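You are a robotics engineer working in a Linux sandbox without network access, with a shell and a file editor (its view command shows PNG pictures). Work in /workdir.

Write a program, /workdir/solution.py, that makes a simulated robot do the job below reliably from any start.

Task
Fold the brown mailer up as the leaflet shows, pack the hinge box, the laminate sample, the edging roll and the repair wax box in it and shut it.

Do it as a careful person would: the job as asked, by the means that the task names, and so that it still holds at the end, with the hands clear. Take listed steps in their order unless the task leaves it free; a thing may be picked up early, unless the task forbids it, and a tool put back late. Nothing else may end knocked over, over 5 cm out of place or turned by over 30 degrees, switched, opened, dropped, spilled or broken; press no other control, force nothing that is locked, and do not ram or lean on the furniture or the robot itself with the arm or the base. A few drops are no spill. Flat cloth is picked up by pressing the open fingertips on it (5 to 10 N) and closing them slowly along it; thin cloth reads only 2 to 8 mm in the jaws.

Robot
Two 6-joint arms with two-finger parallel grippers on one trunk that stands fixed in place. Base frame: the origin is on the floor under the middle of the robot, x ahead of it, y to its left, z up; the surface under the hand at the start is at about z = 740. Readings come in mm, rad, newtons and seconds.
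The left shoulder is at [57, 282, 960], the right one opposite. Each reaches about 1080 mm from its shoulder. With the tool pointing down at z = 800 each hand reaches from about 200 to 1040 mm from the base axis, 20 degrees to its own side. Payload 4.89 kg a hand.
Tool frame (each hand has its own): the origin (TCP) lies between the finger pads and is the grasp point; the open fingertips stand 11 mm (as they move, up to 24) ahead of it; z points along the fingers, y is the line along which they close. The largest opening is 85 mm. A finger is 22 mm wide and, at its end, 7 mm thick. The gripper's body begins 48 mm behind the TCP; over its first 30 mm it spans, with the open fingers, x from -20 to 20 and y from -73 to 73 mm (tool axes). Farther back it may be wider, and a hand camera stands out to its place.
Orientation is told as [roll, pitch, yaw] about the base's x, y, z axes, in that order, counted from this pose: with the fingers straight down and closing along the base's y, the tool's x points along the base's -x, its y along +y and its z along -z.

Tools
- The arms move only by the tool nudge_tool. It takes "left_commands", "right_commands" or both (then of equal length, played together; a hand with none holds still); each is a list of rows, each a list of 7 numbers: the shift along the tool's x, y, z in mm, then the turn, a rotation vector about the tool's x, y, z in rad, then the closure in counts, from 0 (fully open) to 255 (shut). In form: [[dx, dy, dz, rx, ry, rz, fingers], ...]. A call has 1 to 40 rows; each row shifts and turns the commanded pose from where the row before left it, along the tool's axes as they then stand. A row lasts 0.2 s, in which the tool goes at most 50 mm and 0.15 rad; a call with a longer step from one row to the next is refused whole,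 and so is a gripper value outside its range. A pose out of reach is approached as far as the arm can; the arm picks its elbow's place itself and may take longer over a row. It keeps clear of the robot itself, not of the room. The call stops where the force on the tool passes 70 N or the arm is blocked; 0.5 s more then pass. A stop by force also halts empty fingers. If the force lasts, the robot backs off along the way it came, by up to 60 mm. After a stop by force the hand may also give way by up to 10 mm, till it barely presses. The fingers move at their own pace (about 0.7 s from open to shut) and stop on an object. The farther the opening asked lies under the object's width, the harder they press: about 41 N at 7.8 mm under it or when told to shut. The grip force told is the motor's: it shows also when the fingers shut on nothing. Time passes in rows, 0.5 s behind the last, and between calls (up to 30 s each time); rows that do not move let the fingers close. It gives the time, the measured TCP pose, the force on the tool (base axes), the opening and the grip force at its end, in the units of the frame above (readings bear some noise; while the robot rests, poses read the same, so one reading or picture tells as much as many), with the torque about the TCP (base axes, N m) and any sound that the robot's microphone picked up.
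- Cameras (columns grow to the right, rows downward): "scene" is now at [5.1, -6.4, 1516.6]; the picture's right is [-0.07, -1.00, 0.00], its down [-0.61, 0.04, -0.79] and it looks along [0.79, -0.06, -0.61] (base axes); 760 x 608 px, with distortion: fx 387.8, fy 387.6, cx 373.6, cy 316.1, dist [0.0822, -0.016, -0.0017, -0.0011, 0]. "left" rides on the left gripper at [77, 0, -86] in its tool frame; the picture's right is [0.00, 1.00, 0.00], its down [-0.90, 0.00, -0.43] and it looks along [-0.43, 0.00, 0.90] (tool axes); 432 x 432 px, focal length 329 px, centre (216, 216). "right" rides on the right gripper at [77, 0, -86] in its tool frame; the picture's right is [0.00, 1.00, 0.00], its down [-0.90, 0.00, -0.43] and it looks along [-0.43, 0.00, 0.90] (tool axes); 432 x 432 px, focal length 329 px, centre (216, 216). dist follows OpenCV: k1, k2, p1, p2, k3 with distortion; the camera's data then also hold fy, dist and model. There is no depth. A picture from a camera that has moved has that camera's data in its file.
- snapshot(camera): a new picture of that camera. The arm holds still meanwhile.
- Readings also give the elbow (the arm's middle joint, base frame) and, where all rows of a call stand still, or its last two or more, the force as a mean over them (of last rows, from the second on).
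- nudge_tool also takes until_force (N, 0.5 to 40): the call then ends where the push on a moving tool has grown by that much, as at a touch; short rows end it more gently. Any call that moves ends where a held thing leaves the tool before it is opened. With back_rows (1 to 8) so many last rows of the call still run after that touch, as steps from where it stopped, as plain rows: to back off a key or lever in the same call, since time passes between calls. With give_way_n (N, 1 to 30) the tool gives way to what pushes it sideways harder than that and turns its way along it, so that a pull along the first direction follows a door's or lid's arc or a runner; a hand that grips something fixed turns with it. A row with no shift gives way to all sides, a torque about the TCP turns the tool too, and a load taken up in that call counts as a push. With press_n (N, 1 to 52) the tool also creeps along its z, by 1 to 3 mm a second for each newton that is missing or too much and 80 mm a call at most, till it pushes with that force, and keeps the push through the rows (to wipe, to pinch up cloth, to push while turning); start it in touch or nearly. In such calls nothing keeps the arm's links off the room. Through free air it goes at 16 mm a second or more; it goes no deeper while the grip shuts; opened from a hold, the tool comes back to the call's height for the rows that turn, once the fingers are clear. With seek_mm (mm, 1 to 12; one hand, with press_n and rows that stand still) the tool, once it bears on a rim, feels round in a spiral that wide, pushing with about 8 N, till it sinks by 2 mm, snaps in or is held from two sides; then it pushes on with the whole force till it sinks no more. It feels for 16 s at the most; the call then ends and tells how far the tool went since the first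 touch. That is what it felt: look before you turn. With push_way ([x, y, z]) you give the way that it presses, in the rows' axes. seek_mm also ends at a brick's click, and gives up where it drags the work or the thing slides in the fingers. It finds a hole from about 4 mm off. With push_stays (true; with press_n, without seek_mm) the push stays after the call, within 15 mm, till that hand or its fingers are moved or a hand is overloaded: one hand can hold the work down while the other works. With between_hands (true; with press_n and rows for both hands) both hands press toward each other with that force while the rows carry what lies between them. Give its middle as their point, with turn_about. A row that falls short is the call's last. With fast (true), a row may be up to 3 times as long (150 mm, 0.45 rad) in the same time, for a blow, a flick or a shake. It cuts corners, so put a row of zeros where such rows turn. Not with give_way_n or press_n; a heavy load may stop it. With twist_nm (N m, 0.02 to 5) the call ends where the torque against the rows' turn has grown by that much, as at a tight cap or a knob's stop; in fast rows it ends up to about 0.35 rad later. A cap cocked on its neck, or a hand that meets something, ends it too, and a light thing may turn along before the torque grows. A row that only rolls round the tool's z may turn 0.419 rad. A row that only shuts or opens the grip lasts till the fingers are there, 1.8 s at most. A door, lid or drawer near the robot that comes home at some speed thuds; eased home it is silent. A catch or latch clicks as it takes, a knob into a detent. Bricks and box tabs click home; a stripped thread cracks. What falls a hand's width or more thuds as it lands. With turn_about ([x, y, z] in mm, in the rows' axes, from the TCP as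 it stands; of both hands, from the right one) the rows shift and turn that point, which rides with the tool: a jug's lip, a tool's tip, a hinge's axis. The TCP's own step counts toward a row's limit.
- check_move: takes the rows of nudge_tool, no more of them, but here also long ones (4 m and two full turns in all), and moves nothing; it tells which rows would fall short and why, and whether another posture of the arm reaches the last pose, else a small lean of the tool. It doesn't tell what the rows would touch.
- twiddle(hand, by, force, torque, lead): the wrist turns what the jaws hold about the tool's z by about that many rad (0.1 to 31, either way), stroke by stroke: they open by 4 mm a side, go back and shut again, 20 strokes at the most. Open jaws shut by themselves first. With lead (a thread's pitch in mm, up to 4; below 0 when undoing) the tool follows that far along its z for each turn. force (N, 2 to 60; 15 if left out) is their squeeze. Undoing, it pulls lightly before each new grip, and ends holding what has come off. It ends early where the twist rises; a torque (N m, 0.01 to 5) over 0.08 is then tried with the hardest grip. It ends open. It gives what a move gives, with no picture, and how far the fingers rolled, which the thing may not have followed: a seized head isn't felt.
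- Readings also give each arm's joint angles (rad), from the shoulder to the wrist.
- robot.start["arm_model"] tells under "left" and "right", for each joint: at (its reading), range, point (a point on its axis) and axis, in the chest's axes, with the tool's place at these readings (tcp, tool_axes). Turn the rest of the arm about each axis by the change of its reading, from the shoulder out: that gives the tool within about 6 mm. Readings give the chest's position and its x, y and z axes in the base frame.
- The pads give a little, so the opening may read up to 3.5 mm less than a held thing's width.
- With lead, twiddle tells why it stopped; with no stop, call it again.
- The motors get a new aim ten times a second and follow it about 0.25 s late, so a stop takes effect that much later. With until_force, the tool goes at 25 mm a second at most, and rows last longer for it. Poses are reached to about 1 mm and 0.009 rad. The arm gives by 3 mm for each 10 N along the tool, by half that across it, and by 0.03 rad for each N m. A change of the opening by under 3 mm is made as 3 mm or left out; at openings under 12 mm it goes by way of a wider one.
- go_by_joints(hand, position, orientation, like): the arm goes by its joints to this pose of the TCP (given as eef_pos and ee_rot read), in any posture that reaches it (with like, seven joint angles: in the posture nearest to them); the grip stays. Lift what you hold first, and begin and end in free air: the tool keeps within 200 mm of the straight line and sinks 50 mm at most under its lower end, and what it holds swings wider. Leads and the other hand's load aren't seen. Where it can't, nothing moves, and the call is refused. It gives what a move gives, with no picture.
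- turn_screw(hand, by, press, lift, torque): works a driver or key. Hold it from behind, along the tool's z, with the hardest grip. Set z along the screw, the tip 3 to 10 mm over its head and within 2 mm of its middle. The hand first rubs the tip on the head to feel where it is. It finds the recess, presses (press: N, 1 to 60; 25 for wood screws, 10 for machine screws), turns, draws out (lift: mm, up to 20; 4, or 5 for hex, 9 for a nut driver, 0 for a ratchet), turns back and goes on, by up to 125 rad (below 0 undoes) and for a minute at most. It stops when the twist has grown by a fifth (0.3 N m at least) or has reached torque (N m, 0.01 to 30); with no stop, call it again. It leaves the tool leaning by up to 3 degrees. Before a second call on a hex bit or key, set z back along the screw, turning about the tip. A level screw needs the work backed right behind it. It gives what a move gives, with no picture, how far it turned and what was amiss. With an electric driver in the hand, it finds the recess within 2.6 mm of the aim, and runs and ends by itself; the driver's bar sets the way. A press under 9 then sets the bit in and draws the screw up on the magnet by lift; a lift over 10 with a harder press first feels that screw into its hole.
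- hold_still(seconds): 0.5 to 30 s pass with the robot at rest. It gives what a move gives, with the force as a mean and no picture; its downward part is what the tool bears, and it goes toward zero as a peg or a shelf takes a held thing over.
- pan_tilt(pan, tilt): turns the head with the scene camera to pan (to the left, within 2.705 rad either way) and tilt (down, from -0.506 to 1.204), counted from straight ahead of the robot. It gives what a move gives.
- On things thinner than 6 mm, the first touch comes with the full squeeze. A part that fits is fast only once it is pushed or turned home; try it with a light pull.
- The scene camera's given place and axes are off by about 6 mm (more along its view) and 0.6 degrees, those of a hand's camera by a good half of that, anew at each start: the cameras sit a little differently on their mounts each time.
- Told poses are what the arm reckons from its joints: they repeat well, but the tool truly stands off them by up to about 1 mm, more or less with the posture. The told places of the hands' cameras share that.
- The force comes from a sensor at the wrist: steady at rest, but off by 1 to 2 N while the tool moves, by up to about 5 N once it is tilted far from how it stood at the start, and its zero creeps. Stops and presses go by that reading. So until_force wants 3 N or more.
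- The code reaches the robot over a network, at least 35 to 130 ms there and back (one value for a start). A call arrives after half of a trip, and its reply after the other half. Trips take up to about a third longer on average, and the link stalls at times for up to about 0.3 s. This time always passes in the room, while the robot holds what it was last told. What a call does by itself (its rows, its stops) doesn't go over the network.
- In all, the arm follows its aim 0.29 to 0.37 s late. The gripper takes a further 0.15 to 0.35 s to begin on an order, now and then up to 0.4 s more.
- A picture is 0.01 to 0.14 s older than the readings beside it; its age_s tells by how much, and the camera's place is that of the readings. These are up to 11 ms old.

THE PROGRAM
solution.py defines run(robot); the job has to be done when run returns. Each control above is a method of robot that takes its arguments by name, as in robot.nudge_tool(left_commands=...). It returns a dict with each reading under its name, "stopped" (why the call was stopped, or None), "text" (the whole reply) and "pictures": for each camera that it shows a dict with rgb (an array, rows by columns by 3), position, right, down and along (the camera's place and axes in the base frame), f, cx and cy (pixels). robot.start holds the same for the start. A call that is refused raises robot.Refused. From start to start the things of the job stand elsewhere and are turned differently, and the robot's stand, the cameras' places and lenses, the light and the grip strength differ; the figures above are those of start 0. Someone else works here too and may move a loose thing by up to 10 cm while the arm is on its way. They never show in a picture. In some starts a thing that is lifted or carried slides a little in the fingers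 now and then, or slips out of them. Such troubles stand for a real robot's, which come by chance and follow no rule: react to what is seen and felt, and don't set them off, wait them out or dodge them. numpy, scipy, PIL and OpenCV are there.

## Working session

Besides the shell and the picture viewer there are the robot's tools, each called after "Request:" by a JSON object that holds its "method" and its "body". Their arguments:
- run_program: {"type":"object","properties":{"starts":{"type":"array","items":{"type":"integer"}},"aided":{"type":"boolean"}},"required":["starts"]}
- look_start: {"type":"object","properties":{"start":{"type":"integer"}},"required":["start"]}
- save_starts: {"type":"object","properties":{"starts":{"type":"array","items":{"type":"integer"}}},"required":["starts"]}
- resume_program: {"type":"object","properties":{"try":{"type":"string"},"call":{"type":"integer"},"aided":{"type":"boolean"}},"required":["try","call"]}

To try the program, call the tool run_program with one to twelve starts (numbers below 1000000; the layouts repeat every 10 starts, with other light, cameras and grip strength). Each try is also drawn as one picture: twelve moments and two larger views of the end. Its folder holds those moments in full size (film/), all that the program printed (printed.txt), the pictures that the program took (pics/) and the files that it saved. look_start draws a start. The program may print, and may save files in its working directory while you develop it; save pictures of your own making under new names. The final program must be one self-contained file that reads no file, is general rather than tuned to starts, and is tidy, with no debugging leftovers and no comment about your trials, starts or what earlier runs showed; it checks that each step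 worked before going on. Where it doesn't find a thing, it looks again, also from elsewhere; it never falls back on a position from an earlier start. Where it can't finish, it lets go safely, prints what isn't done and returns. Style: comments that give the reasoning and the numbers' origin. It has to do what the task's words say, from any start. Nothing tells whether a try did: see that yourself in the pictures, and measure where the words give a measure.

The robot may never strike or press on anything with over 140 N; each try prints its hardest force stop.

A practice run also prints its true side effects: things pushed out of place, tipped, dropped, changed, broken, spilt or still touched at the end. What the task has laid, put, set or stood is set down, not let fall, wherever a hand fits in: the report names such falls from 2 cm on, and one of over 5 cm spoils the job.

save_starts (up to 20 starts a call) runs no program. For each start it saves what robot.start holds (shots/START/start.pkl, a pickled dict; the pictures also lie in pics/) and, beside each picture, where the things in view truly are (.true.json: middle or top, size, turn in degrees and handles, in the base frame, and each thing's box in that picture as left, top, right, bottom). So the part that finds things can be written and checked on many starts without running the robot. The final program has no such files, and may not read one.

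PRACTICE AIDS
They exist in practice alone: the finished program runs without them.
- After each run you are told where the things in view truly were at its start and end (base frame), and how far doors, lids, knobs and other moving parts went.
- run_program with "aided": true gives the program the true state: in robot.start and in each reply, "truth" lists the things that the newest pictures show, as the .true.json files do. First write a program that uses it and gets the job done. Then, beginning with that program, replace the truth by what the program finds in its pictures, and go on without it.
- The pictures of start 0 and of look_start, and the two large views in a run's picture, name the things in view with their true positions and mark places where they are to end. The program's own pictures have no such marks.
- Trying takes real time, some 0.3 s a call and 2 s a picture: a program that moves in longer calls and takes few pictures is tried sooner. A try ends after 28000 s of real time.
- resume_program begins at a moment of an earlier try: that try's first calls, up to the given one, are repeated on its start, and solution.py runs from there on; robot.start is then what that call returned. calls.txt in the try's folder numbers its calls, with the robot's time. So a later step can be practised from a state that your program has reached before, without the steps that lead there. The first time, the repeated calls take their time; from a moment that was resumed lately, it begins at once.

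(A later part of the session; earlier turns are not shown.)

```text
truly, parts that move: brown mailer right inner wall turns from 90 (shut) to 0 (open) degrees: 0 at the start, 0 to 108 on the way, 87.8 at the end; brown mailer right wall top turns from 90 (shut) to 0 (open) degrees: 0 at the start, 0 to 94.1 on the way, 91.5 at the end; brown mailer right outer wall turns from 90 (shut) to 0 (open) degrees: 0 at the start, 0 to 90.5 on the way, 89.6 at the end; brown mailer right back ear turns from 90 (shut) to 0 (open) degrees: 0 at the start, -78.3 to 158.8 on the way, 89.6 at the end; brown mailer right front ear turns from 90 (shut) to 0 (open) degrees: -0 at the start, -78.1 to 158.7 on the way, 89.6 at the end; brown mailer left front ear turns from 90 (shut) to 0 (open) degrees: -0 at the start, -78.9 to 158.8 on the way, 89.6 at the end; brown mailer right lid wing turns from 90 (shut) to 0 (open) degrees: 0 at the start, -16.5 to 161.8 on the way, 93.3 at the end; brown mailer front wall turns from 90 (shut) to 0 (open) degrees: 0 at the start, -2.1 to 161.8 on the way, 89.7 at the end
The mailer is folded, packed and shut.

start 72: the program ran to its end; ended at 780 s after 431 calls; force stops 0; side effects: none; picture: runs/068_start72/film.png
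truly, at the start (base frame, mm): brown mailer middle [762.0, -21.0, 741.0], turned -123.0 degrees; hinge box middle [907.0, 308.0, 749.0], turned -68.0 degrees; brown mailer inside top [766.0, -23.0, 743.0], turned -123.0 degrees; laminate sample middle [806.0, -443.0, 749.0], turned -57.0 degrees; edging roll middle [721.0, -332.0, 749.0], turned -97.0 degrees; repair wax box middle [638.0, 191.0, 748.0], turned 31.0 degrees; brown mailer left front ear middle [754.0, 139.0, 741.0], turned to -0.0 degrees (shut 90.0, open 0.0); brown mailer front wall middle [683.0, 32.0, 741.0], turned to 0.0 degrees (shut 90.0, open 0.0); brown mailer left outer wall middle [837.0, 92.0, 741.0], turned to 0.0 degrees (shut 90.0, open 0.0); brown mailer left wall top middle [856.0, 121.0, 741.0], turned to 0.0 degrees (shut 90.0, open 0.0); brown mailer left inner wall middle [875.0, 150.0, 741.0], turned to 0.0 degrees (shut 90.0, open 0.0); brown mailer right inner wall middle [650.0, -191.0, 741.0], turned to 0.0 degrees (shut 90.0, open 0.0); brown mailer right wall top middle [669.0, -162.0, 741.0], turned to 0.0 degrees (shut 90.0, open 0.0); brown mailer right front ear middle [613.0, -76.0, 741.0], turned to -0.0 degrees (shut 90.0, open 0.0); brown mailer right outer wall middle [688.0, -133.0, 741.0], turned to 0.0 degrees (shut 90.0, open 0.0); brown mailer left back ear middle [912.0, 35.0, 741.0], turned to 0.0 degrees (shut 90.0, open 0.0)
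truly, at the end (base frame, mm): brown mailer middle [656.0, -27.0, 741.0], turned -90.0 degrees; hinge box middle [689.0, 10.0, 752.0], turned -90.0 degrees; brown mailer inside top [660.0, -27.0, 743.0], turned -90.0 degrees; laminate sample middle [690.0, -71.0, 752.0], turned 90.0 degrees; edging roll middle [636.0, -62.0, 752.0], turned -97.0 degrees; repair wax box middle [635.0, 20.0, 751.0], turned 92.0 degrees; brown mailer left wall top middle [655.0, 73.0, 804.0], turned to 91.1 degrees (shut 90.0, open 0.0); brown mailer right wall top middle [657.0, -127.0, 804.0], turned to 92.9 degrees (shut 90.0, open 0.0); brown mailer left outer wall middle [655.0, 77.0, 773.0], turned to 89.6 degrees (shut 90.0, open 0.0); brown mailer right outer wall middle [657.0, -130.0, 773.0], turned to 89.6 degrees (shut 90.0, open 0.0); brown mailer left lid wing middle [655.0, 64.0, 779.0], turned to 92.2 degrees (shut 90.0, open 0.0); brown mailer left inner wall middle [655.0, 69.0, 773.0], turned to 88.2 degrees (shut 90.0, open 0.0); brown mailer right lid wing middle [657.0, -118.0, 779.0], turned to 91.8 degrees (shut 90.0, open 0.0); brown mailer right inner wall middle [656.0, -123.0, 773.0], turned to 86.5 degrees (shut 90.0, open 0.0); brown mailer lid middle [656.0, -27.0, 802.0], turned to 91.2 degrees (shut 90.0, open 0.0); brown mailer tuck flap middle [595.0, -27.0, 772.0], turned to 88.4 degrees (shut 90.0, open 0.0)
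truly, parts that move: brown mailer left front ear turns from 90 (shut) to 0 (open) degrees: -0 at the start, -78.9 to 157.9 on the way, 89.6 at the end; brown mailer front wall turns from 90 (shut) to 0 (open) degrees: 0 at the start, -1.9 to 161.6 on the way, 89.4 at the end; brown mailer left outer wall turns from 90 (shut) to 0 (open) degrees: 0 at the start, 0 to 90.4 on the way, 89.6 at the end; brown mailer left wall top turns from 90 (shut) to 0 (open) degrees: 0 at the start, 0 to 93.9 on the way, 91.1 at the end; brown mailer left inner wall turns from 90 (shut) to 0 (open) degrees: 0 at the start, 0 to 110.7 on the way, 88.2 at the end; brown mailer right inner wall turns from 90 (shut) to 0 (open) degrees: 0 at the start, 0 to 101 on the way, 86.5 at the end; brown mailer right wall top turns from 90 (shut) to 0 (open) degrees: 0 at the start, 0 to 94.3 on the way, 92.9 at the end; brown mailer right front ear turns from 90 (shut) to 0 (open) degrees: -0 at the start, -76.3 to 158.9 on the way, 89.6 at the end
The mailer is folded, packed and shut.

start 74: the program ran to its end; ended at 765 s after 405 calls; force stops 1, the hardest at 90 N; side effects: none; picture: runs/068_start74/film.png
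truly, at the start (base frame, mm): brown mailer middle [745.0, 28.0, 741.0], turned -101.0 degrees; hinge box middle [750.0, 361.0, 749.0], turned -165.0 degrees; brown mailer inside top [749.0, 28.0, 743.0], turned -101.0 degrees; laminate sample middle [797.0, -330.0, 749.0], turned -84.0 degrees; edging roll middle [701.0, -380.0, 749.0], turned 41.0 degrees; repair wax box middle [930.0, 274.0, 748.0], turned 171.0 degrees; brown mailer right front ear middle [628.0, -80.0, 741.0], turned to -0.0 degrees (shut 90.0, open 0.0); brown mailer left front ear middle [678.0, 173.0, 741.0], turned to -0.0 degrees (shut 90.0, open 0.0); brown mailer right inner wall middle [706.0, -172.0, 741.0], turned to 0.0 degrees (shut 90.0, open 0.0); brown mailer right wall top middle [713.0, -138.0, 741.0], turned to 0.0 degrees (shut 90.0, open 0.0); brown mailer front wall middle [652.0, 47.0, 741.0], turned to 0.0 degrees (shut 90.0, open 0.0); brown mailer right outer wall middle [719.0, -104.0, 741.0], turned to 0.0 degrees (shut 90.0, open 0.0); brown mailer left outer wall middle [771.0, 161.0, 741.0], turned to 0.0 degrees (shut 90.0, open 0.0); brown mailer left wall top middle [778.0, 195.0, 741.0], turned to 0.0 degrees (shut 90.0, open 0.0); brown mailer left inner wall middle [784.0, 229.0, 741.0], turned to 0.0 degrees (shut 90.0, open 0.0); brown mailer right back ear middle [813.0, -116.0, 741.0], turned to 0.0 degrees (shut 90.0, open 0.0)
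truly, at the end (base frame, mm): brown mailer right wall top middle [710.0, -82.0, 804.0], turned to 91.8 degrees (shut 90.0, open 0.0); brown mailer left wall top middle [705.0, 118.0, 804.0], turned to 93.1 degrees (shut 90.0, open 0.0); brown mailer right outer wall middle [710.0, -85.0, 773.0], turned to 89.6 degrees (shut 90.0, open 0.0); brown mailer left outer wall middle [705.0, 122.0, 773.0], turned to 89.6 degrees (shut 90.0, open 0.0); brown mailer right lid wing middle [710.0, -72.0, 779.0], turned to 93.3 degrees (shut 90.0, open 0.0); brown mailer right inner wall middle [709.0, -78.0, 773.0], turned to 87.6 degrees (shut 90.0, open 0.0); brown mailer left lid wing middle [706.0, 109.0, 779.0], turned to 92.2 degrees (shut 90.0, open 0.0); brown mailer left inner wall middle [705.0, 114.0, 773.0], turned to 86.3 degrees (shut 90.0, open 0.0); brown mailer lid middle [708.0, 18.0, 802.0], turned to 91.3 degrees (shut 90.0, open 0.0); brown mailer tuck flap middle [646.0, 17.0, 772.0], turned to 88.2 degrees (shut 90.0, open 0.0); brown mailer front wall middle [643.0, 17.0, 773.0], turned to 89.6 degrees (shut 90.0, open 0.0); brown mailer back wall middle [771.0, 19.0, 773.0], turned to 90.8 degrees (shut 90.0, open 0.0); leaflet middle [1100.0, 406.0, 873.0], turned -88.0 degrees
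truly, parts that move: brown mailer right front ear turns from 90 (shut) to 0 (open) degrees: -0 at the start, -75.4 to 159 on the way, 89.6 at the end; brown mailer left front ear turns from 90 (shut) to 0 (open) degrees: -0 at the start, -78.9 to 158.4 on the way, 89.6 at the end; brown mailer right inner wall turns from 90 (shut) to 0 (open) degrees: 0 at the start, 0 to 109.7 on the way, 87.6 at the end; brown mailer right wall top turns from 90 (shut) to 0 (open) degrees: 0 at the start, 0 to 94.1 on the way, 91.8 at the end; brown mailer front wall turns from 90 (shut) to 0 (open) degrees: 0 at the start, -2 to 161.4 on the way, 89.6 at the end; brown mailer right outer wall turns from 90 (shut) to 0 (open) degrees: 0 at the start, 0 to 90.4 on the way, 89.6 at the end; brown mailer left outer wall turns from 90 (shut) to 0 (open) degrees: 0 at the start, 0 to 90.4 on the way, 89.6 at the end; brown mailer left wall top turns from 90 (shut) to 0 (open) degrees: 0 at the start, 0 to 94.5 on the way, 93.1 at the end
The mailer is folded, packed and shut.

start 75: the program ran to its end; ended at 937 s after 503 calls; force stops 0; side effects: none; picture: runs/068_start75/film.png
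truly, at the start (base frame, mm): brown mailer middle [734.0, -28.0, 741.0], turned -91.0 degrees; hinge box middle [767.0, 327.0, 749.0], turned 34.0 degrees; brown mailer inside top [738.0, -28.0, 743.0], turned -91.0 degrees; laminate sample middle [781.0, -321.0, 749.0], turned -92.0 degrees; edging roll middle [647.0, -285.0, 749.0], turned 45.0 degrees; repair wax box middle [648.0, 302.0, 748.0], turned -20.0 degrees; brown mailer left inner wall middle [736.0, 176.0, 741.0], turned to 0.0 degrees (shut 90.0, open 0.0); brown mailer left wall top middle [736.0, 142.0, 741.0], turned to 0.0 degrees (shut 90.0, open 0.0); brown mailer right inner wall middle [731.0, -232.0, 741.0], turned to 0.0 degrees (shut 90.0, open 0.0); brown mailer right front ear middle [638.0, -156.0, 741.0], turned to -0.0 degrees (shut 90.0, open 0.0); brown mailer right wall top middle [732.0, -198.0, 741.0], turned to 0.0 degrees (shut 90.0, open 0.0); brown mailer left outer wall middle [735.0, 107.0, 741.0], turned to 0.0 degrees (shut 90.0, open 0.0); brown mailer left front ear middle [641.0, 102.0, 741.0], turned to -0.0 degrees (shut 90.0, open 0.0); brown mailer right outer wall middle [732.0, -163.0, 741.0], turned to 0.0 degrees (shut 90.0, open 0.0); brown mailer left back ear middle [829.0, 99.0, 741.0], turned to 0.0 degrees (shut 90.0, open 0.0); brown mailer right back ear middle [826.0, -158.0, 741.0], turned to 0.0 degrees (shut 90.0, open 0.0)
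truly, at the end (base frame, mm): brown mailer middle [661.0, 22.0, 741.0], turned -86.0 degrees; brown mailer left wall top middle [654.0, 122.0, 804.0], turned to 91.7 degrees (shut 90.0, open 0.0); brown mailer left lid wing middle [651.0, 112.0, 793.0], turned to 94.2 degrees (shut 90.0, open 0.0); brown mailer left outer wall middle [654.0, 126.0, 773.0], turned to 89.6 degrees (shut 90.0, open 0.0); brown mailer left inner wall middle [654.0, 118.0, 773.0], turned to 87.7 degrees (shut 90.0, open 0.0); brown mailer right wall top middle [668.0, -78.0, 805.0], turned to 87.5 degrees (shut 90.0, open 0.0); brown mailer right lid wing middle [664.0, -69.0, 793.0], turned to 92.9 degrees (shut 90.0, open 0.0); brown mailer right outer wall middle [668.0, -81.0, 773.0], turned to 89.6 degrees (shut 90.0, open 0.0); brown mailer right inner wall middle [668.0, -74.0, 774.0], turned to 91.8 degrees (shut 90.0, open 0.0); brown mailer lid middle [663.0, 22.0, 816.0], turned to 78.6 degrees (shut 90.0, open 0.0); brown mailer tuck flap middle [601.0, 18.0, 800.0], turned to 98.7 degrees (shut 90.0, open 0.0); brown mailer back wall middle [725.0, 27.0, 773.0], turned to 90.6 degrees (shut 90.0, open 0.0); brown mailer front wall middle [597.0, 18.0, 773.0], turned to 89.7 degrees (shut 90.0, open 0.0); leaflet middle [1052.0, 395.0, 873.0], turned -91.0 degrees
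truly, parts that move: brown mailer left inner wall turns from 90 (shut) to 0 (open) degrees: 0 at the start, 0 to 110 on the way, 87.7 at the end; brown mailer left wall top turns from 90 (shut) to 0 (open) degrees: 0 at the start, 0 to 94.1 on the way, 91.7 at the end; brown mailer right inner wall turns from 90 (shut) to 0 (open) degrees: 0 at the start, 0 to 110 on the way, 91.8 at the end; brown mailer right front ear turns from 90 (shut) to 0 (open) degrees: -0 at the start, -76.8 to 159.4 on the way, 89.6 at the end; brown mailer right wall top turns from 90 (shut) to 0 (open) degrees: 0 at the start, 0 to 94 on the way, 87.5 at the end; brown mailer left outer wall turns from 90 (shut) to 0 (open) degrees: 0 at the start, 0 to 90.4 on the way, 89.6 at the end; brown mailer left front ear turns from 90 (shut) to 0 (open) degrees: -0 at the start, -78.9 to 159.1 on the way, 89.6 at the end; brown mailer right outer wall turns from 90 (shut) to 0 (open) degrees: 0 at the start, 0 to 90.5 on the way, 89.6 at the end
Trying again: the panel "lid" stands at only 78 degrees.
Trying again: the panel "lid" stands at only 79 degrees.
Stopped: the panel "lid" stands at only 79 degrees. Not done: tuck the flap in and shut the lid

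start 76: the program ran to its end; ended at 838 s after 438 calls; force stops 1, the hardest at 85 N; side effects: none; picture: runs/068_start76/film.png
truly, at the start (base frame, mm): brown mailer middle [717.0, 27.0, 741.0], turned -103.0 degrees; hinge box middle [700.0, 378.0, 749.0], turned 67.0 degrees; brown mailer inside top [721.0, 26.0, 743.0], turned -103.0 degrees; laminate sample middle [778.0, -335.0, 749.0], turned 136.0 degrees; edging roll middle [846.0, -241.0, 749.0], turned 57.0 degrees; repair wax box middle [884.0, 230.0, 748.0], turned 13.0 degrees; brown mailer right inner wall middle [670.0, -172.0, 741.0], turned to 0.0 degrees (shut 90.0, open 0.0); brown mailer right wall top middle [678.0, -139.0, 741.0], turned to 0.0 degrees (shut 90.0, open 0.0); brown mailer right outer wall middle [686.0, -105.0, 741.0], turned to 0.0 degrees (shut 90.0, open 0.0); brown mailer left front ear middle [655.0, 173.0, 741.0], turned to -0.0 degrees (shut 90.0, open 0.0); brown mailer right front ear middle [596.0, -77.0, 741.0], turned to -0.0 degrees (shut 90.0, open 0.0); brown mailer right back ear middle [779.0, -120.0, 741.0], turned to 0.0 degrees (shut 90.0, open 0.0); brown mailer front wall middle [624.0, 49.0, 741.0], turned to 0.0 degrees (shut 90.0, open 0.0); brown mailer left outer wall middle [748.0, 158.0, 741.0], turned to 0.0 degrees (shut 90.0, open 0.0); brown mailer left wall top middle [756.0, 192.0, 741.0], turned to 0.0 degrees (shut 90.0, open 0.0); brown mailer left inner wall middle [764.0, 225.0, 741.0], turned to 0.0 degrees (shut 90.0, open 0.0)
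truly, at the end (base frame, mm): brown mailer left wall top middle [652.0, 121.0, 804.0], turned to 93.4 degrees (shut 90.0, open 0.0); brown mailer right wall top middle [656.0, -80.0, 804.0], turned to 91.7 degrees (shut 90.0, open 0.0); brown mailer left outer wall middle [652.0, 124.0, 773.0], turned to 89.6 degrees (shut 90.0, open 0.0); brown mailer right outer wall middle [656.0, -83.0, 773.0], turned to 89.6 degrees (shut 90.0, open 0.0); brown mailer left lid wing middle [653.0, 111.0, 779.0], turned to 92.9 degrees (shut 90.0, open 0.0); brown mailer right lid wing middle [656.0, -70.0, 779.0], turned to 92.1 degrees (shut 90.0, open 0.0); brown mailer left inner wall middle [652.0, 117.0, 773.0], turned to 86.0 degrees (shut 90.0, open 0.0); brown mailer right inner wall middle [656.0, -76.0, 773.0], turned to 87.7 degrees (shut 90.0, open 0.0); brown mailer lid middle [655.0, 21.0, 802.0], turned to 91.4 degrees (shut 90.0, open 0.0); brown mailer tuck flap middle [593.0, 20.0, 772.0], turned to 88.1 degrees (shut 90.0, open 0.0); brown mailer front wall middle [590.0, 20.0, 773.0], turned to 89.7 degrees (shut 90.0, open 0.0); brown mailer back wall middle [718.0, 22.0, 773.0], turned to 90.7 degrees (shut 90.0, open 0.0); leaflet middle [1053.0, 398.0, 873.0], turned -91.0 degrees
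truly, parts that move: brown mailer right inner wall turns from 90 (shut) to 0 (open) degrees: 0 at the start, 0 to 108.2 on the way, 87.7 at the end; brown mailer right wall top turns from 90 (shut) to 0 (open) degrees: 0 at the start, 0 to 94 on the way, 91.7 at the end; brown mailer right outer wall turns from 90 (shut) to 0 (open) degrees: 0 at the start, 0 to 90.4 on the way, 89.6 at the end; brown mailer left front ear turns from 90 (shut) to 0 (open) degrees: -0 at the start, -78.9 to 159.7 on the way, 89.6 at the end; brown mailer right front ear turns from 90 (shut) to 0 (open) degrees: -0 at the start, -77 to 159.2 on the way, 89.6 at the end; brown mailer right back ear turns from 90 (shut) to 0 (open) degrees: 0 at the start, -78.9 to 158.9 on the way, 89.6 at the end; brown mailer front wall turns from 90 (shut) to 0 (open) degrees: 0 at the start, -1.9 to 161.7 on the way, 89.7 at the end; brown mailer left outer wall turns from 90 (shut) to 0 (open) degrees: 0 at the start, 0 to 90.4 on the way, 89.6 at the end
The mailer is folded, packed and shut.

start 77: the program ran to its end; ended at 730 s after 398 calls; force stops 0; side effects: none; picture: runs/068_start77/film.png
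truly, at the start (base frame, mm): brown mailer middle [734.0, 18.0, 741.0], turned -83.0 degrees; hinge box middle [859.0, 376.0, 749.0], turned -54.0 degrees; brown mailer inside top [738.0, 19.0, 743.0], turned -83.0 degrees; laminate sample middle [687.0, -276.0, 749.0], turned 160.0 degrees; edging roll middle [808.0, -338.0, 749.0], turned 38.0 degrees; repair wax box middle [718.0, 317.0, 748.0], turned -7.0 degrees; brown mailer left front ear middle [625.0, 135.0, 741.0], turned to -0.0 degrees (shut 90.0, open 0.0); brown mailer right front ear middle [656.0, -121.0, 741.0], turned to -0.0 degrees (shut 90.0, open 0.0); brown mailer left inner wall middle [710.0, 221.0, 741.0], turned to 0.0 degrees (shut 90.0, open 0.0); brown mailer left wall top middle [714.0, 187.0, 741.0], turned to 0.0 degrees (shut 90.0, open 0.0); brown mailer left outer wall middle [718.0, 152.0, 741.0], turned to 0.0 degrees (shut 90.0, open 0.0); brown mailer right inner wall middle [758.0, -185.0, 741.0], turned to 0.0 degrees (shut 90.0, open 0.0); brown mailer right wall top middle [754.0, -151.0, 741.0], turned to 0.0 degrees (shut 90.0, open 0.0); brown mailer right outer wall middle [750.0, -116.0, 741.0], turned to 0.0 degrees (shut 90.0, open 0.0); brown mailer front wall middle [639.0, 7.0, 741.0], turned to 0.0 degrees (shut 90.0, open 0.0); brown mailer left back ear middle [812.0, 157.0, 741.0], turned to 0.0 degrees (shut 90.0, open 0.0)
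truly, at the end (base frame, mm): brown mailer right wall top middle [655.0, -73.0, 804.0], turned to 92.8 degrees (shut 90.0, open 0.0); brown mailer left wall top middle [652.0, 128.0, 804.0], turned to 91.6 degrees (shut 90.0, open 0.0); brown mailer right outer wall middle [655.0, -76.0, 773.0], turned to 89.6 degrees (shut 90.0, open 0.0); brown mailer left outer wall middle [652.0, 131.0, 773.0], turned to 89.6 degrees (shut 90.0, open 0.0); brown mailer left lid wing middle [652.0, 119.0, 779.0], turned to 91.7 degrees (shut 90.0, open 0.0); brown mailer right lid wing middle [655.0, -63.0, 779.0], turned to 93.4 degrees (shut 90.0, open 0.0); brown mailer right inner wall middle [655.0, -69.0, 773.0], turned to 86.5 degrees (shut 90.0, open 0.0); brown mailer left inner wall middle [652.0, 124.0, 773.0], turned to 87.8 degrees (shut 90.0, open 0.0); brown mailer lid middle [654.0, 27.0, 803.0], turned to 90.9 degrees (shut 90.0, open 0.0); brown mailer tuck flap middle [592.0, 26.0, 773.0], turned to 88.7 degrees (shut 90.0, open 0.0); brown mailer front wall middle [589.0, 26.0, 773.0], turned to 89.6 degrees (shut 90.0, open 0.0); brown mailer back wall middle [717.0, 28.0, 773.0], turned to 90.7 degrees (shut 90.0, open 0.0)
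truly, parts that move: brown mailer left front ear turns from 90 (shut) to 0 (open) degrees: -0 at the start, -78.9 to 159 on the way, 89.6 at the end; brown mailer right front ear turns from 90 (shut) to 0 (open) degrees: -0 at the start, -76.6 to 159.1 on the way, 89.6 at the end; brown mailer left inner wall turns from 90 (shut) to 0 (open) degrees: 0 at the start, 0 to 111 on the way, 87.8 at the end; brown mailer left wall top turns from 90 (shut) to 0 (open) degrees: 0 at the start, 0 to 93.9 on the way, 91.6 at the end; brown mailer left outer wall turns from 90 (shut) to 0 (open) degrees: 0 at the start, 0 to 90.4 on the way, 89.6 at the end; brown mailer right inner wall turns from 90 (shut) to 0 (open) degrees: 0 at the start, 0 to 109.4 on the way, 86.5 at the end; brown mailer right wall top turns from 90 (shut) to 0 (open) degrees: 0 at the start, 0 to 94.1 on the way, 92.8 at the end; brown mailer right outer wall turns from 90 (shut) to 0 (open) degrees: 0 at the start, 0 to 90.5 on the way, 89.6 at the end
The mailer is folded, packed and shut.

start 78: the program ran to its end; ended at 943 s after 539 calls; force stops 0; side effects: none; picture: runs/068_start78/film.png
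truly, at the start (base frame, mm): brown mailer middle [877.0, -80.0, 741.0], turned 132.0 degrees; hinge box middle [694.0, 195.0, 749.0], turned 69.0 degrees; brown mailer inside top [874.0, -83.0, 743.0], turned 132.0 degrees; laminate sample middle [847.0, -392.0, 749.0], turned -133.0 degrees; edging roll middle [740.0, -442.0, 749.0], turned 10.0 degrees; repair wax box middle [801.0, 174.0, 748.0], turned 15.0 degrees; brown mailer tuck flap middle [667.0, -266.0, 741.0], turned to -0.0 degrees (shut 90.0, open 0.0); brown mailer lid middle [735.0, -206.0, 741.0], turned to 0.0 degrees (shut 90.0, open 0.0); brown mailer right lid wing middle [657.0, -120.0, 741.0], turned to 0.0 degrees (shut 90.0, open 0.0); brown mailer left lid wing middle [810.0, -293.0, 741.0], turned to 0.0 degrees (shut 90.0, open 0.0); brown mailer right inner wall middle [741.0, 73.0, 741.0], turned to 0.0 degrees (shut 90.0, open 0.0); brown mailer right wall top middle [764.0, 47.0, 741.0], turned to 0.0 degrees (shut 90.0, open 0.0); brown mailer back wall middle [805.0, -144.0, 741.0], turned to -0.0 degrees (shut 90.0, open 0.0); brown mailer right back ear middle [721.0, -46.0, 741.0], turned to 0.0 degrees (shut 90.0, open 0.0); brown mailer right outer wall middle [787.0, 21.0, 741.0], turned to 0.0 degrees (shut 90.0, open 0.0); brown mailer left back ear middle [891.0, -239.0, 741.0], turned to 0.0 degrees (shut 90.0, open 0.0)
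truly, at the end (base frame, mm): brown mailer middle [655.0, -77.0, 741.0], turned -89.0 degrees; hinge box middle [689.0, -37.0, 752.0], turned -90.0 degrees; brown mailer inside top [659.0, -77.0, 743.0], turned -89.0 degrees; laminate sample middle [691.0, -121.0, 752.0], turned -89.0 degrees; edging roll middle [637.0, -111.0, 752.0], turned 11.0 degrees; repair wax box middle [634.0, -32.0, 751.0], turned 92.0 degrees; brown mailer left wall top middle [654.0, 23.0, 804.0], turned to 92.2 degrees (shut 90.0, open 0.0); brown mailer right wall top middle [657.0, -177.0, 804.0], turned to 92.5 degrees (shut 90.0, open 0.0); brown mailer left outer wall middle [654.0, 27.0, 773.0], turned to 89.6 degrees (shut 90.0, open 0.0); brown mailer right outer wall middle [657.0, -181.0, 773.0], turned to 89.6 degrees (shut 90.0, open 0.0); brown mailer left lid wing middle [654.0, 13.0, 779.0], turned to 94.0 degrees (shut 90.0, open 0.0); brown mailer left inner wall middle [654.0, 19.0, 773.0], turned to 87.1 degrees (shut 90.0, open 0.0); brown mailer right lid wing middle [657.0, -168.0, 779.0], turned to 92.6 degrees (shut 90.0, open 0.0); brown mailer right inner wall middle [657.0, -173.0, 773.0], turned to 86.9 degrees (shut 90.0, open 0.0); brown mailer lid middle [656.0, -77.0, 802.0], turned to 91.1 degrees (shut 90.0, open 0.0); brown mailer tuck flap middle [594.0, -78.0, 772.0], turned to 88.5 degrees (shut 90.0, open 0.0)
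truly, parts that move: brown mailer tuck flap turns from 90 (shut) to 0 (open) degrees: -0 at the start, -0 to 112.4 on the way, 88.5 at the end; brown mailer lid turns from 90 (shut) to 0 (open) degrees: 0 at the start, -51.8 to 91.1 on the way, 91.1 at the end; brown mailer right lid wing turns from 90 (shut) to 0 (open) degrees: 0 at the start, -15.2 to 159.8 on the way, 92.6 at the end; brown mailer left lid wing turns from 90 (shut) to 0 (open) degrees: 0 at the start, 0 to 162.2 on the way, 94 at the end; brown mailer right inner wall turns from 90 (shut) to 0 (open) degrees: 0 at the start, 0 to 100.6 on the way, 86.9 at the end; brown mailer right wall top turns from 90 (shut) to 0 (open) degrees: 0 at the start, 0 to 94.1 on the way, 92.5 at the end; brown mailer back wall turns from 90 (shut) to 0 (open) degrees: -0 at the start, -0.6 to 161.5 on the way, 90.8 at the end; brown mailer right back ear turns from 90 (shut) to 0 (open) degrees: 0 at the start, -78.9 to 155.8 on the way, 89.6 at the end
The repair wax box slipped out of the fingers.
The laminate sample slipped out of the fingers.
The mailer is folded, packed and shut.

start 79: the program ran to its end; ended at 836 s after 485 calls; force stops 0; side effects: none; picture: runs/068_start79/film.png
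truly, at the start (base frame, mm): brown mailer middle [774.0, -227.0, 741.0], turned 7.0 degrees; hinge box middle [718.0, 123.0, 749.0], turned -128.0 degrees; brown mailer inside top [773.0, -223.0, 743.0], turned 7.0 degrees; laminate sample middle [825.0, -482.0, 749.0], turned 9.0 degrees; edging roll middle [711.0, -457.0, 749.0], turned -171.0 degrees; repair wax box middle [764.0, 251.0, 748.0], turned 131.0 degrees; brown mailer left front ear middle [658.0, -337.0, 741.0], turned to -0.0 degrees (shut 90.0, open 0.0); brown mailer front wall middle [786.0, -322.0, 741.0], turned to 0.0 degrees (shut 90.0, open 0.0); brown mailer left outer wall middle [640.0, -244.0, 741.0], turned to -0.0 degrees (shut 90.0, open 0.0); brown mailer left wall top middle [605.0, -249.0, 741.0], turned to -0.0 degrees (shut 90.0, open 0.0); brown mailer left inner wall middle [571.0, -253.0, 741.0], turned to -0.0 degrees (shut 90.0, open 0.0); brown mailer tuck flap middle [738.0, 50.0, 741.0], turned to -0.0 degrees (shut 90.0, open 0.0); brown mailer left lid wing middle [634.0, -53.0, 741.0], turned to 0.0 degrees (shut 90.0, open 0.0); brown mailer right front ear middle [913.0, -304.0, 741.0], turned to -0.0 degrees (shut 90.0, open 0.0); brown mailer left back ear middle [634.0, -150.0, 741.0], turned to 0.0 degrees (shut 90.0, open 0.0); brown mailer lid middle [749.0, -39.0, 741.0], turned to 0.0 degrees (shut 90.0, open 0.0)
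truly, at the end (base frame, mm): brown mailer middle [655.0, -128.0, 741.0], turned -88.0 degrees; hinge box middle [690.0, -87.0, 752.0], turned 91.0 degrees; brown mailer inside top [659.0, -128.0, 743.0], turned -88.0 degrees; laminate sample middle [693.0, -171.0, 752.0], turned 92.0 degrees; edging roll middle [637.0, -162.0, 752.0], turned -169.0 degrees; repair wax box middle [633.0, -83.0, 751.0], turned 93.0 degrees; brown mailer left wall top middle [652.0, -28.0, 804.0], turned to 92.0 degrees (shut 90.0, open 0.0); brown mailer right wall top middle [658.0, -228.0, 804.0], turned to 91.8 degrees (shut 90.0, open 0.0); brown mailer left outer wall middle [652.0, -24.0, 773.0], turned to 89.6 degrees (shut 90.0, open 0.0); brown mailer right outer wall middle [658.0, -231.0, 773.0], turned to 89.6 degrees (shut 90.0, open 0.0); brown mailer left lid wing middle [653.0, -36.0, 779.0], turned to 91.4 degrees (shut 90.0, open 0.0); brown mailer left inner wall middle [652.0, -31.0, 773.0], turned to 87.4 degrees (shut 90.0, open 0.0); brown mailer right lid wing middle [658.0, -219.0, 779.0], turned to 92.2 degrees (shut 90.0, open 0.0); brown mailer right inner wall middle [658.0, -224.0, 773.0], turned to 87.6 degrees (shut 90.0, open 0.0); brown mailer lid middle [656.0, -128.0, 802.0], turned to 91.3 degrees (shut 90.0, open 0.0); brown mailer tuck flap middle [594.0, -130.0, 772.0], turned to 88.3 degrees (shut 90.0, open 0.0)
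truly, parts that move: brown mailer left front ear turns from 90 (shut) to 0 (open) degrees: -0 at the start, -78.9 to 159.3 on the way, 89.6 at the end; brown mailer front wall turns from 90 (shut) to 0 (open) degrees: 0 at the start, -2 to 161.8 on the way, 89.5 at the end; brown mailer left outer wall turns from 90 (shut) to 0 (open) degrees: -0 at the start, -0 to 90.5 on the way, 89.6 at the end; brown mailer left wall top turns from 90 (shut) to 0 (open) degrees: -0 at the start, -0 to 93.7 on the way, 92 at the end; brown mailer left inner wall turns from 90 (shut) to 0 (open) degrees: -0 at the start, -0 to 113.3 on the way, 87.4 at the end; brown mailer tuck flap turns from 90 (shut) to 0 (open) degrees: -0 at the start, -0 to 113 on the way, 88.3 at the end; brown mailer left lid wing turns from 90 (shut) to 0 (open) degrees: 0 at the start, 0 to 158.9 on the way, 91.4 at the end; brown mailer right front ear turns from 90 (shut) to 0 (open) degrees: -0 at the start, -76.2 to 158.6 on the way, 89.6 at the end
The mailer is folded, packed and shut.

start 83: the program ran to its end; ended at 758 s after 433 calls; force stops 0; side effects: none; picture: runs/068_start83/film.png
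truly, at the start (base frame, mm): brown mailer middle [749.0, -76.0, 741.0], turned -103.0 degrees; hinge box middle [742.0, 239.0, 749.0], turned -61.0 degrees; brown mailer inside top [753.0, -77.0, 743.0], turned -103.0 degrees; laminate sample middle [735.0, -385.0, 749.0], turned -33.0 degrees; edging roll middle [958.0, -440.0, 749.0], turned 101.0 degrees; repair wax box middle [966.0, 193.0, 748.0], turned 21.0 degrees; brown mailer right inner wall middle [702.0, -275.0, 741.0], turned to 0.0 degrees (shut 90.0, open 0.0); brown mailer right front ear middle [627.0, -180.0, 741.0], turned to -0.0 degrees (shut 90.0, open 0.0); brown mailer right wall top middle [710.0, -242.0, 741.0], turned to 0.0 degrees (shut 90.0, open 0.0); brown mailer left front ear middle [687.0, 71.0, 741.0], turned to -0.0 degrees (shut 90.0, open 0.0); brown mailer right outer wall middle [718.0, -208.0, 741.0], turned to 0.0 degrees (shut 90.0, open 0.0); brown mailer front wall middle [656.0, -54.0, 741.0], turned to 0.0 degrees (shut 90.0, open 0.0); brown mailer left wall top middle [788.0, 89.0, 741.0], turned to 0.0 degrees (shut 90.0, open 0.0); brown mailer left inner wall middle [796.0, 122.0, 741.0], turned to 0.0 degrees (shut 90.0, open 0.0); brown mailer left outer wall middle [780.0, 55.0, 741.0], turned to 0.0 degrees (shut 90.0, open 0.0); brown mailer right back ear middle [811.0, -223.0, 741.0], turned to 0.0 degrees (shut 90.0, open 0.0)
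truly, at the end (base frame, mm): brown mailer middle [706.0, -82.0, 741.0], turned -89.0 degrees; hinge box middle [739.0, -44.0, 752.0], turned -89.0 degrees; brown mailer inside top [710.0, -82.0, 743.0], turned -89.0 degrees; laminate sample middle [743.0, -127.0, 752.0], turned 92.0 degrees; edging roll middle [685.0, -115.0, 752.0], turned 103.0 degrees; repair wax box middle [683.0, -35.0, 751.0], turned 93.0 degrees; brown mailer left wall top middle [704.0, 18.0, 805.0], turned to 89.9 degrees (shut 90.0, open 0.0); brown mailer right wall top middle [707.0, -183.0, 804.0], turned to 92.8 degrees (shut 90.0, open 0.0); brown mailer right outer wall middle [707.0, -186.0, 773.0], turned to 89.6 degrees (shut 90.0, open 0.0); brown mailer left outer wall middle [704.0, 21.0, 773.0], turned to 89.6 degrees (shut 90.0, open 0.0); brown mailer left lid wing middle [705.0, 9.0, 779.0], turned to 90.7 degrees (shut 90.0, open 0.0); brown mailer right lid wing middle [708.0, -173.0, 779.0], turned to 93.3 degrees (shut 90.0, open 0.0); brown mailer right inner wall middle [707.0, -179.0, 773.0], turned to 86.5 degrees (shut 90.0, open 0.0); brown mailer lid middle [707.0, -82.0, 802.0], turned to 91.5 degrees (shut 90.0, open 0.0); brown mailer tuck flap middle [645.0, -83.0, 772.0], turned to 88.1 degrees (shut 90.0, open 0.0); brown mailer front wall middle [642.0, -83.0, 773.0], turned to 89.8 degrees (shut 90.0, open 0.0)
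truly, parts that move: brown mailer right inner wall turns from 90 (shut) to 0 (open) degrees: 0 at the start, 0 to 109.4 on the way, 86.5 at the end; brown mailer right front ear turns from 90 (shut) to 0 (open) degrees: -0 at the start, -75.9 to 158.7 on the way, 89.6 at the end; brown mailer right wall top turns from 90 (shut) to 0 (open) degrees: 0 at the start, 0 to 94 on the way, 92.8 at the end; brown mailer left front ear turns from 90 (shut) to 0 (open) degrees: -0 at the start, -78.9 to 157.8 on the way, 89.6 at the end; brown mailer right outer wall turns from 90 (shut) to 0 (open) degrees: 0 at the start, 0 to 90.4 on the way, 89.6 at the end; brown mailer front wall turns from 90 (shut) to 0 (open) degrees: 0 at the start, -2.1 to 161.7 on the way, 89.8 at the end; brown mailer left wall top turns from 90 (shut) to 0 (open) degrees: 0 at the start, 0 to 91.3 on the way, 89.9 at the end; brown mailer left inner wall turns from 90 (shut) to 0 (open) degrees: 0 at the start, 0 to 112.1 on the way, 89.4 at the end
The mailer is folded, packed and shut.
```

```bash
cd /workdir; ls runs/068_start75/pics | grep png | tail -32 | tr '\n' ' '; echo; tail -110 runs/068_start75/calls.txt | cut -c1-170
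```

```text
321_right.png 324_right.png 343_right.png 348_right.png 351_right.png 364_right.png 373_right.png 383_right.png 392_right.png 402_right.png 413_right.png 414_scene.png 429_right.png 430_scene.png 439_left.png 440_scene.png 454_left.png 455_scene.png 465_left.png 466_scene.png 476_left.png 477_scene.png 491_left.png 492_scene.png 496_left.png 497_scene.png 514_left.png 515_scene.png 519_left.png 520_scene.png 537_left.png 538_scene.png 
394 709.8 s nudge_tool
395 710.7 s nudge_tool
396 712.8 s nudge_tool
397 716.7 s nudge_tool
398 717.9 s nudge_tool
399 718.0 s snapshot
400 718.1 s snapshot
401 723.1 s nudge_tool
402 724.8 s nudge_tool
403 727.8 s nudge_tool
404 732.1 s nudge_tool
405 734.9 s nudge_tool
406 736.2 s nudge_tool
407 738.6 s nudge_tool
408 740.1 s nudge_tool
409 745.3 s nudge_tool
410 749.9 s hold_still
411 752.8 s nudge_tool
412 753.9 s nudge_tool
413 755.7 s nudge_tool
414 755.8 s snapshot
415 755.9 s snapshot
416 760.0 s nudge_tool
417 761.5 s nudge_tool
418 764.5 s nudge_tool
419 768.2 s nudge_tool
420 771.8 s hold_still
421 774.8 s nudge_tool
422 776.4 s nudge_tool
423 780.2 s nudge_tool
424 781.5 s nudge_tool
425 781.6 s snapshot
426 781.7 s snapshot
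427 784.9 s nudge_tool
428 787.5 s nudge_tool
429 792.2 s nudge_tool
430 795.8 s hold_still
431 798.1 s nudge_tool
432 799.1 s nudge_tool
433 800.3 s nudge_tool
434 802.0 s nudge_tool
435 803.4 s nudge_tool
436 803.5 s snapshot
437 803.6 s snapshot
438 807.9 s nudge_tool
439 810.2 s nudge_tool
440 814.0 s nudge_tool
441 815.3 s nudge_tool
442 816.9 s nudge_tool
443 819.1 s nudge_tool
444 820.1 s nudge_tool
445 821.3 s nudge_tool
446 825.0 s nudge_tool
447 827.0 s nudge_tool
448 831.6 s hold_still
449 834.5 s nudge_tool
450 836.8 s nudge_tool
451 836.9 s snapshot
452 837.1 s snapshot
453 838.3 s nudge_tool
454 839.8 s nudge_tool
455 843.6 s nudge_tool
456 843.7 s snapshot
457 843.9 s snapshot
458 848.2 s nudge_tool
459 849.3 s nudge_tool
460 851.5 s nudge_tool
461 855.9 s nudge_tool
462 858.2 s nudge_tool
463 862.6 s nudge_tool
464 864.0 s nudge_tool
465 865.5 s nudge_tool
466 866.9 s nudge_tool
467 867.9 s nudge_tool
468 869.0 s nudge_tool
469 872.8 s nudge_tool
470 874.7 s nudge_tool
471 879.3 s hold_still
472 881.3 s nudge_tool
473 883.7 s nudge_tool
474 883.8 s snapshot
475 883.9 s snapshot
476 885.2 s nudge_tool
477 886.5 s nudge_tool
478 890.3 s nudge_tool
479 890.4 s snapshot
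480 890.5 s snapshot
481 894.8 s nudge_tool
482 896.0 s nudge_tool
483 898.1 s nudge_tool
484 901.9 s nudge_tool
485 904.3 s nudge_tool
486 908.7 s nudge_tool
487 910.1 s nudge_tool
488 912.5 s nudge_tool
489 913.9 s nudge_tool
490 914.8 s nudge_tool
491 916.0 s nudge_tool
492 919.8 s nudge_tool
493 921.7 s nudge_tool
494 926.3 s hold_still
495 929.2 s nudge_tool
496 931.5 s nudge_tool
497 931.6 s snapshot
498 931.7 s snapshot
499 933.4 s nudge_tool
500 934.4 s nudge_tool
501 935.3 s nudge_tool
502 936.3 s nudge_tool
503 937.2 s nudge_tool
```

```bash
cd /workdir && for s in 60 74 76; do echo == $s; grep -n -i -B3 -A2 "stop\|force" runs/068_start$s/calls.txt | cut -c1-220 | head -20; done; head -5 runs/068_start60/calls.txt
```

```text
== 60
== 74
== 76
1 1.9 s nudge_tool
2 2.0 s snapshot
3 2.1 s snapshot
4 2.2 s snapshot
5 5.8 s nudge_tool
```

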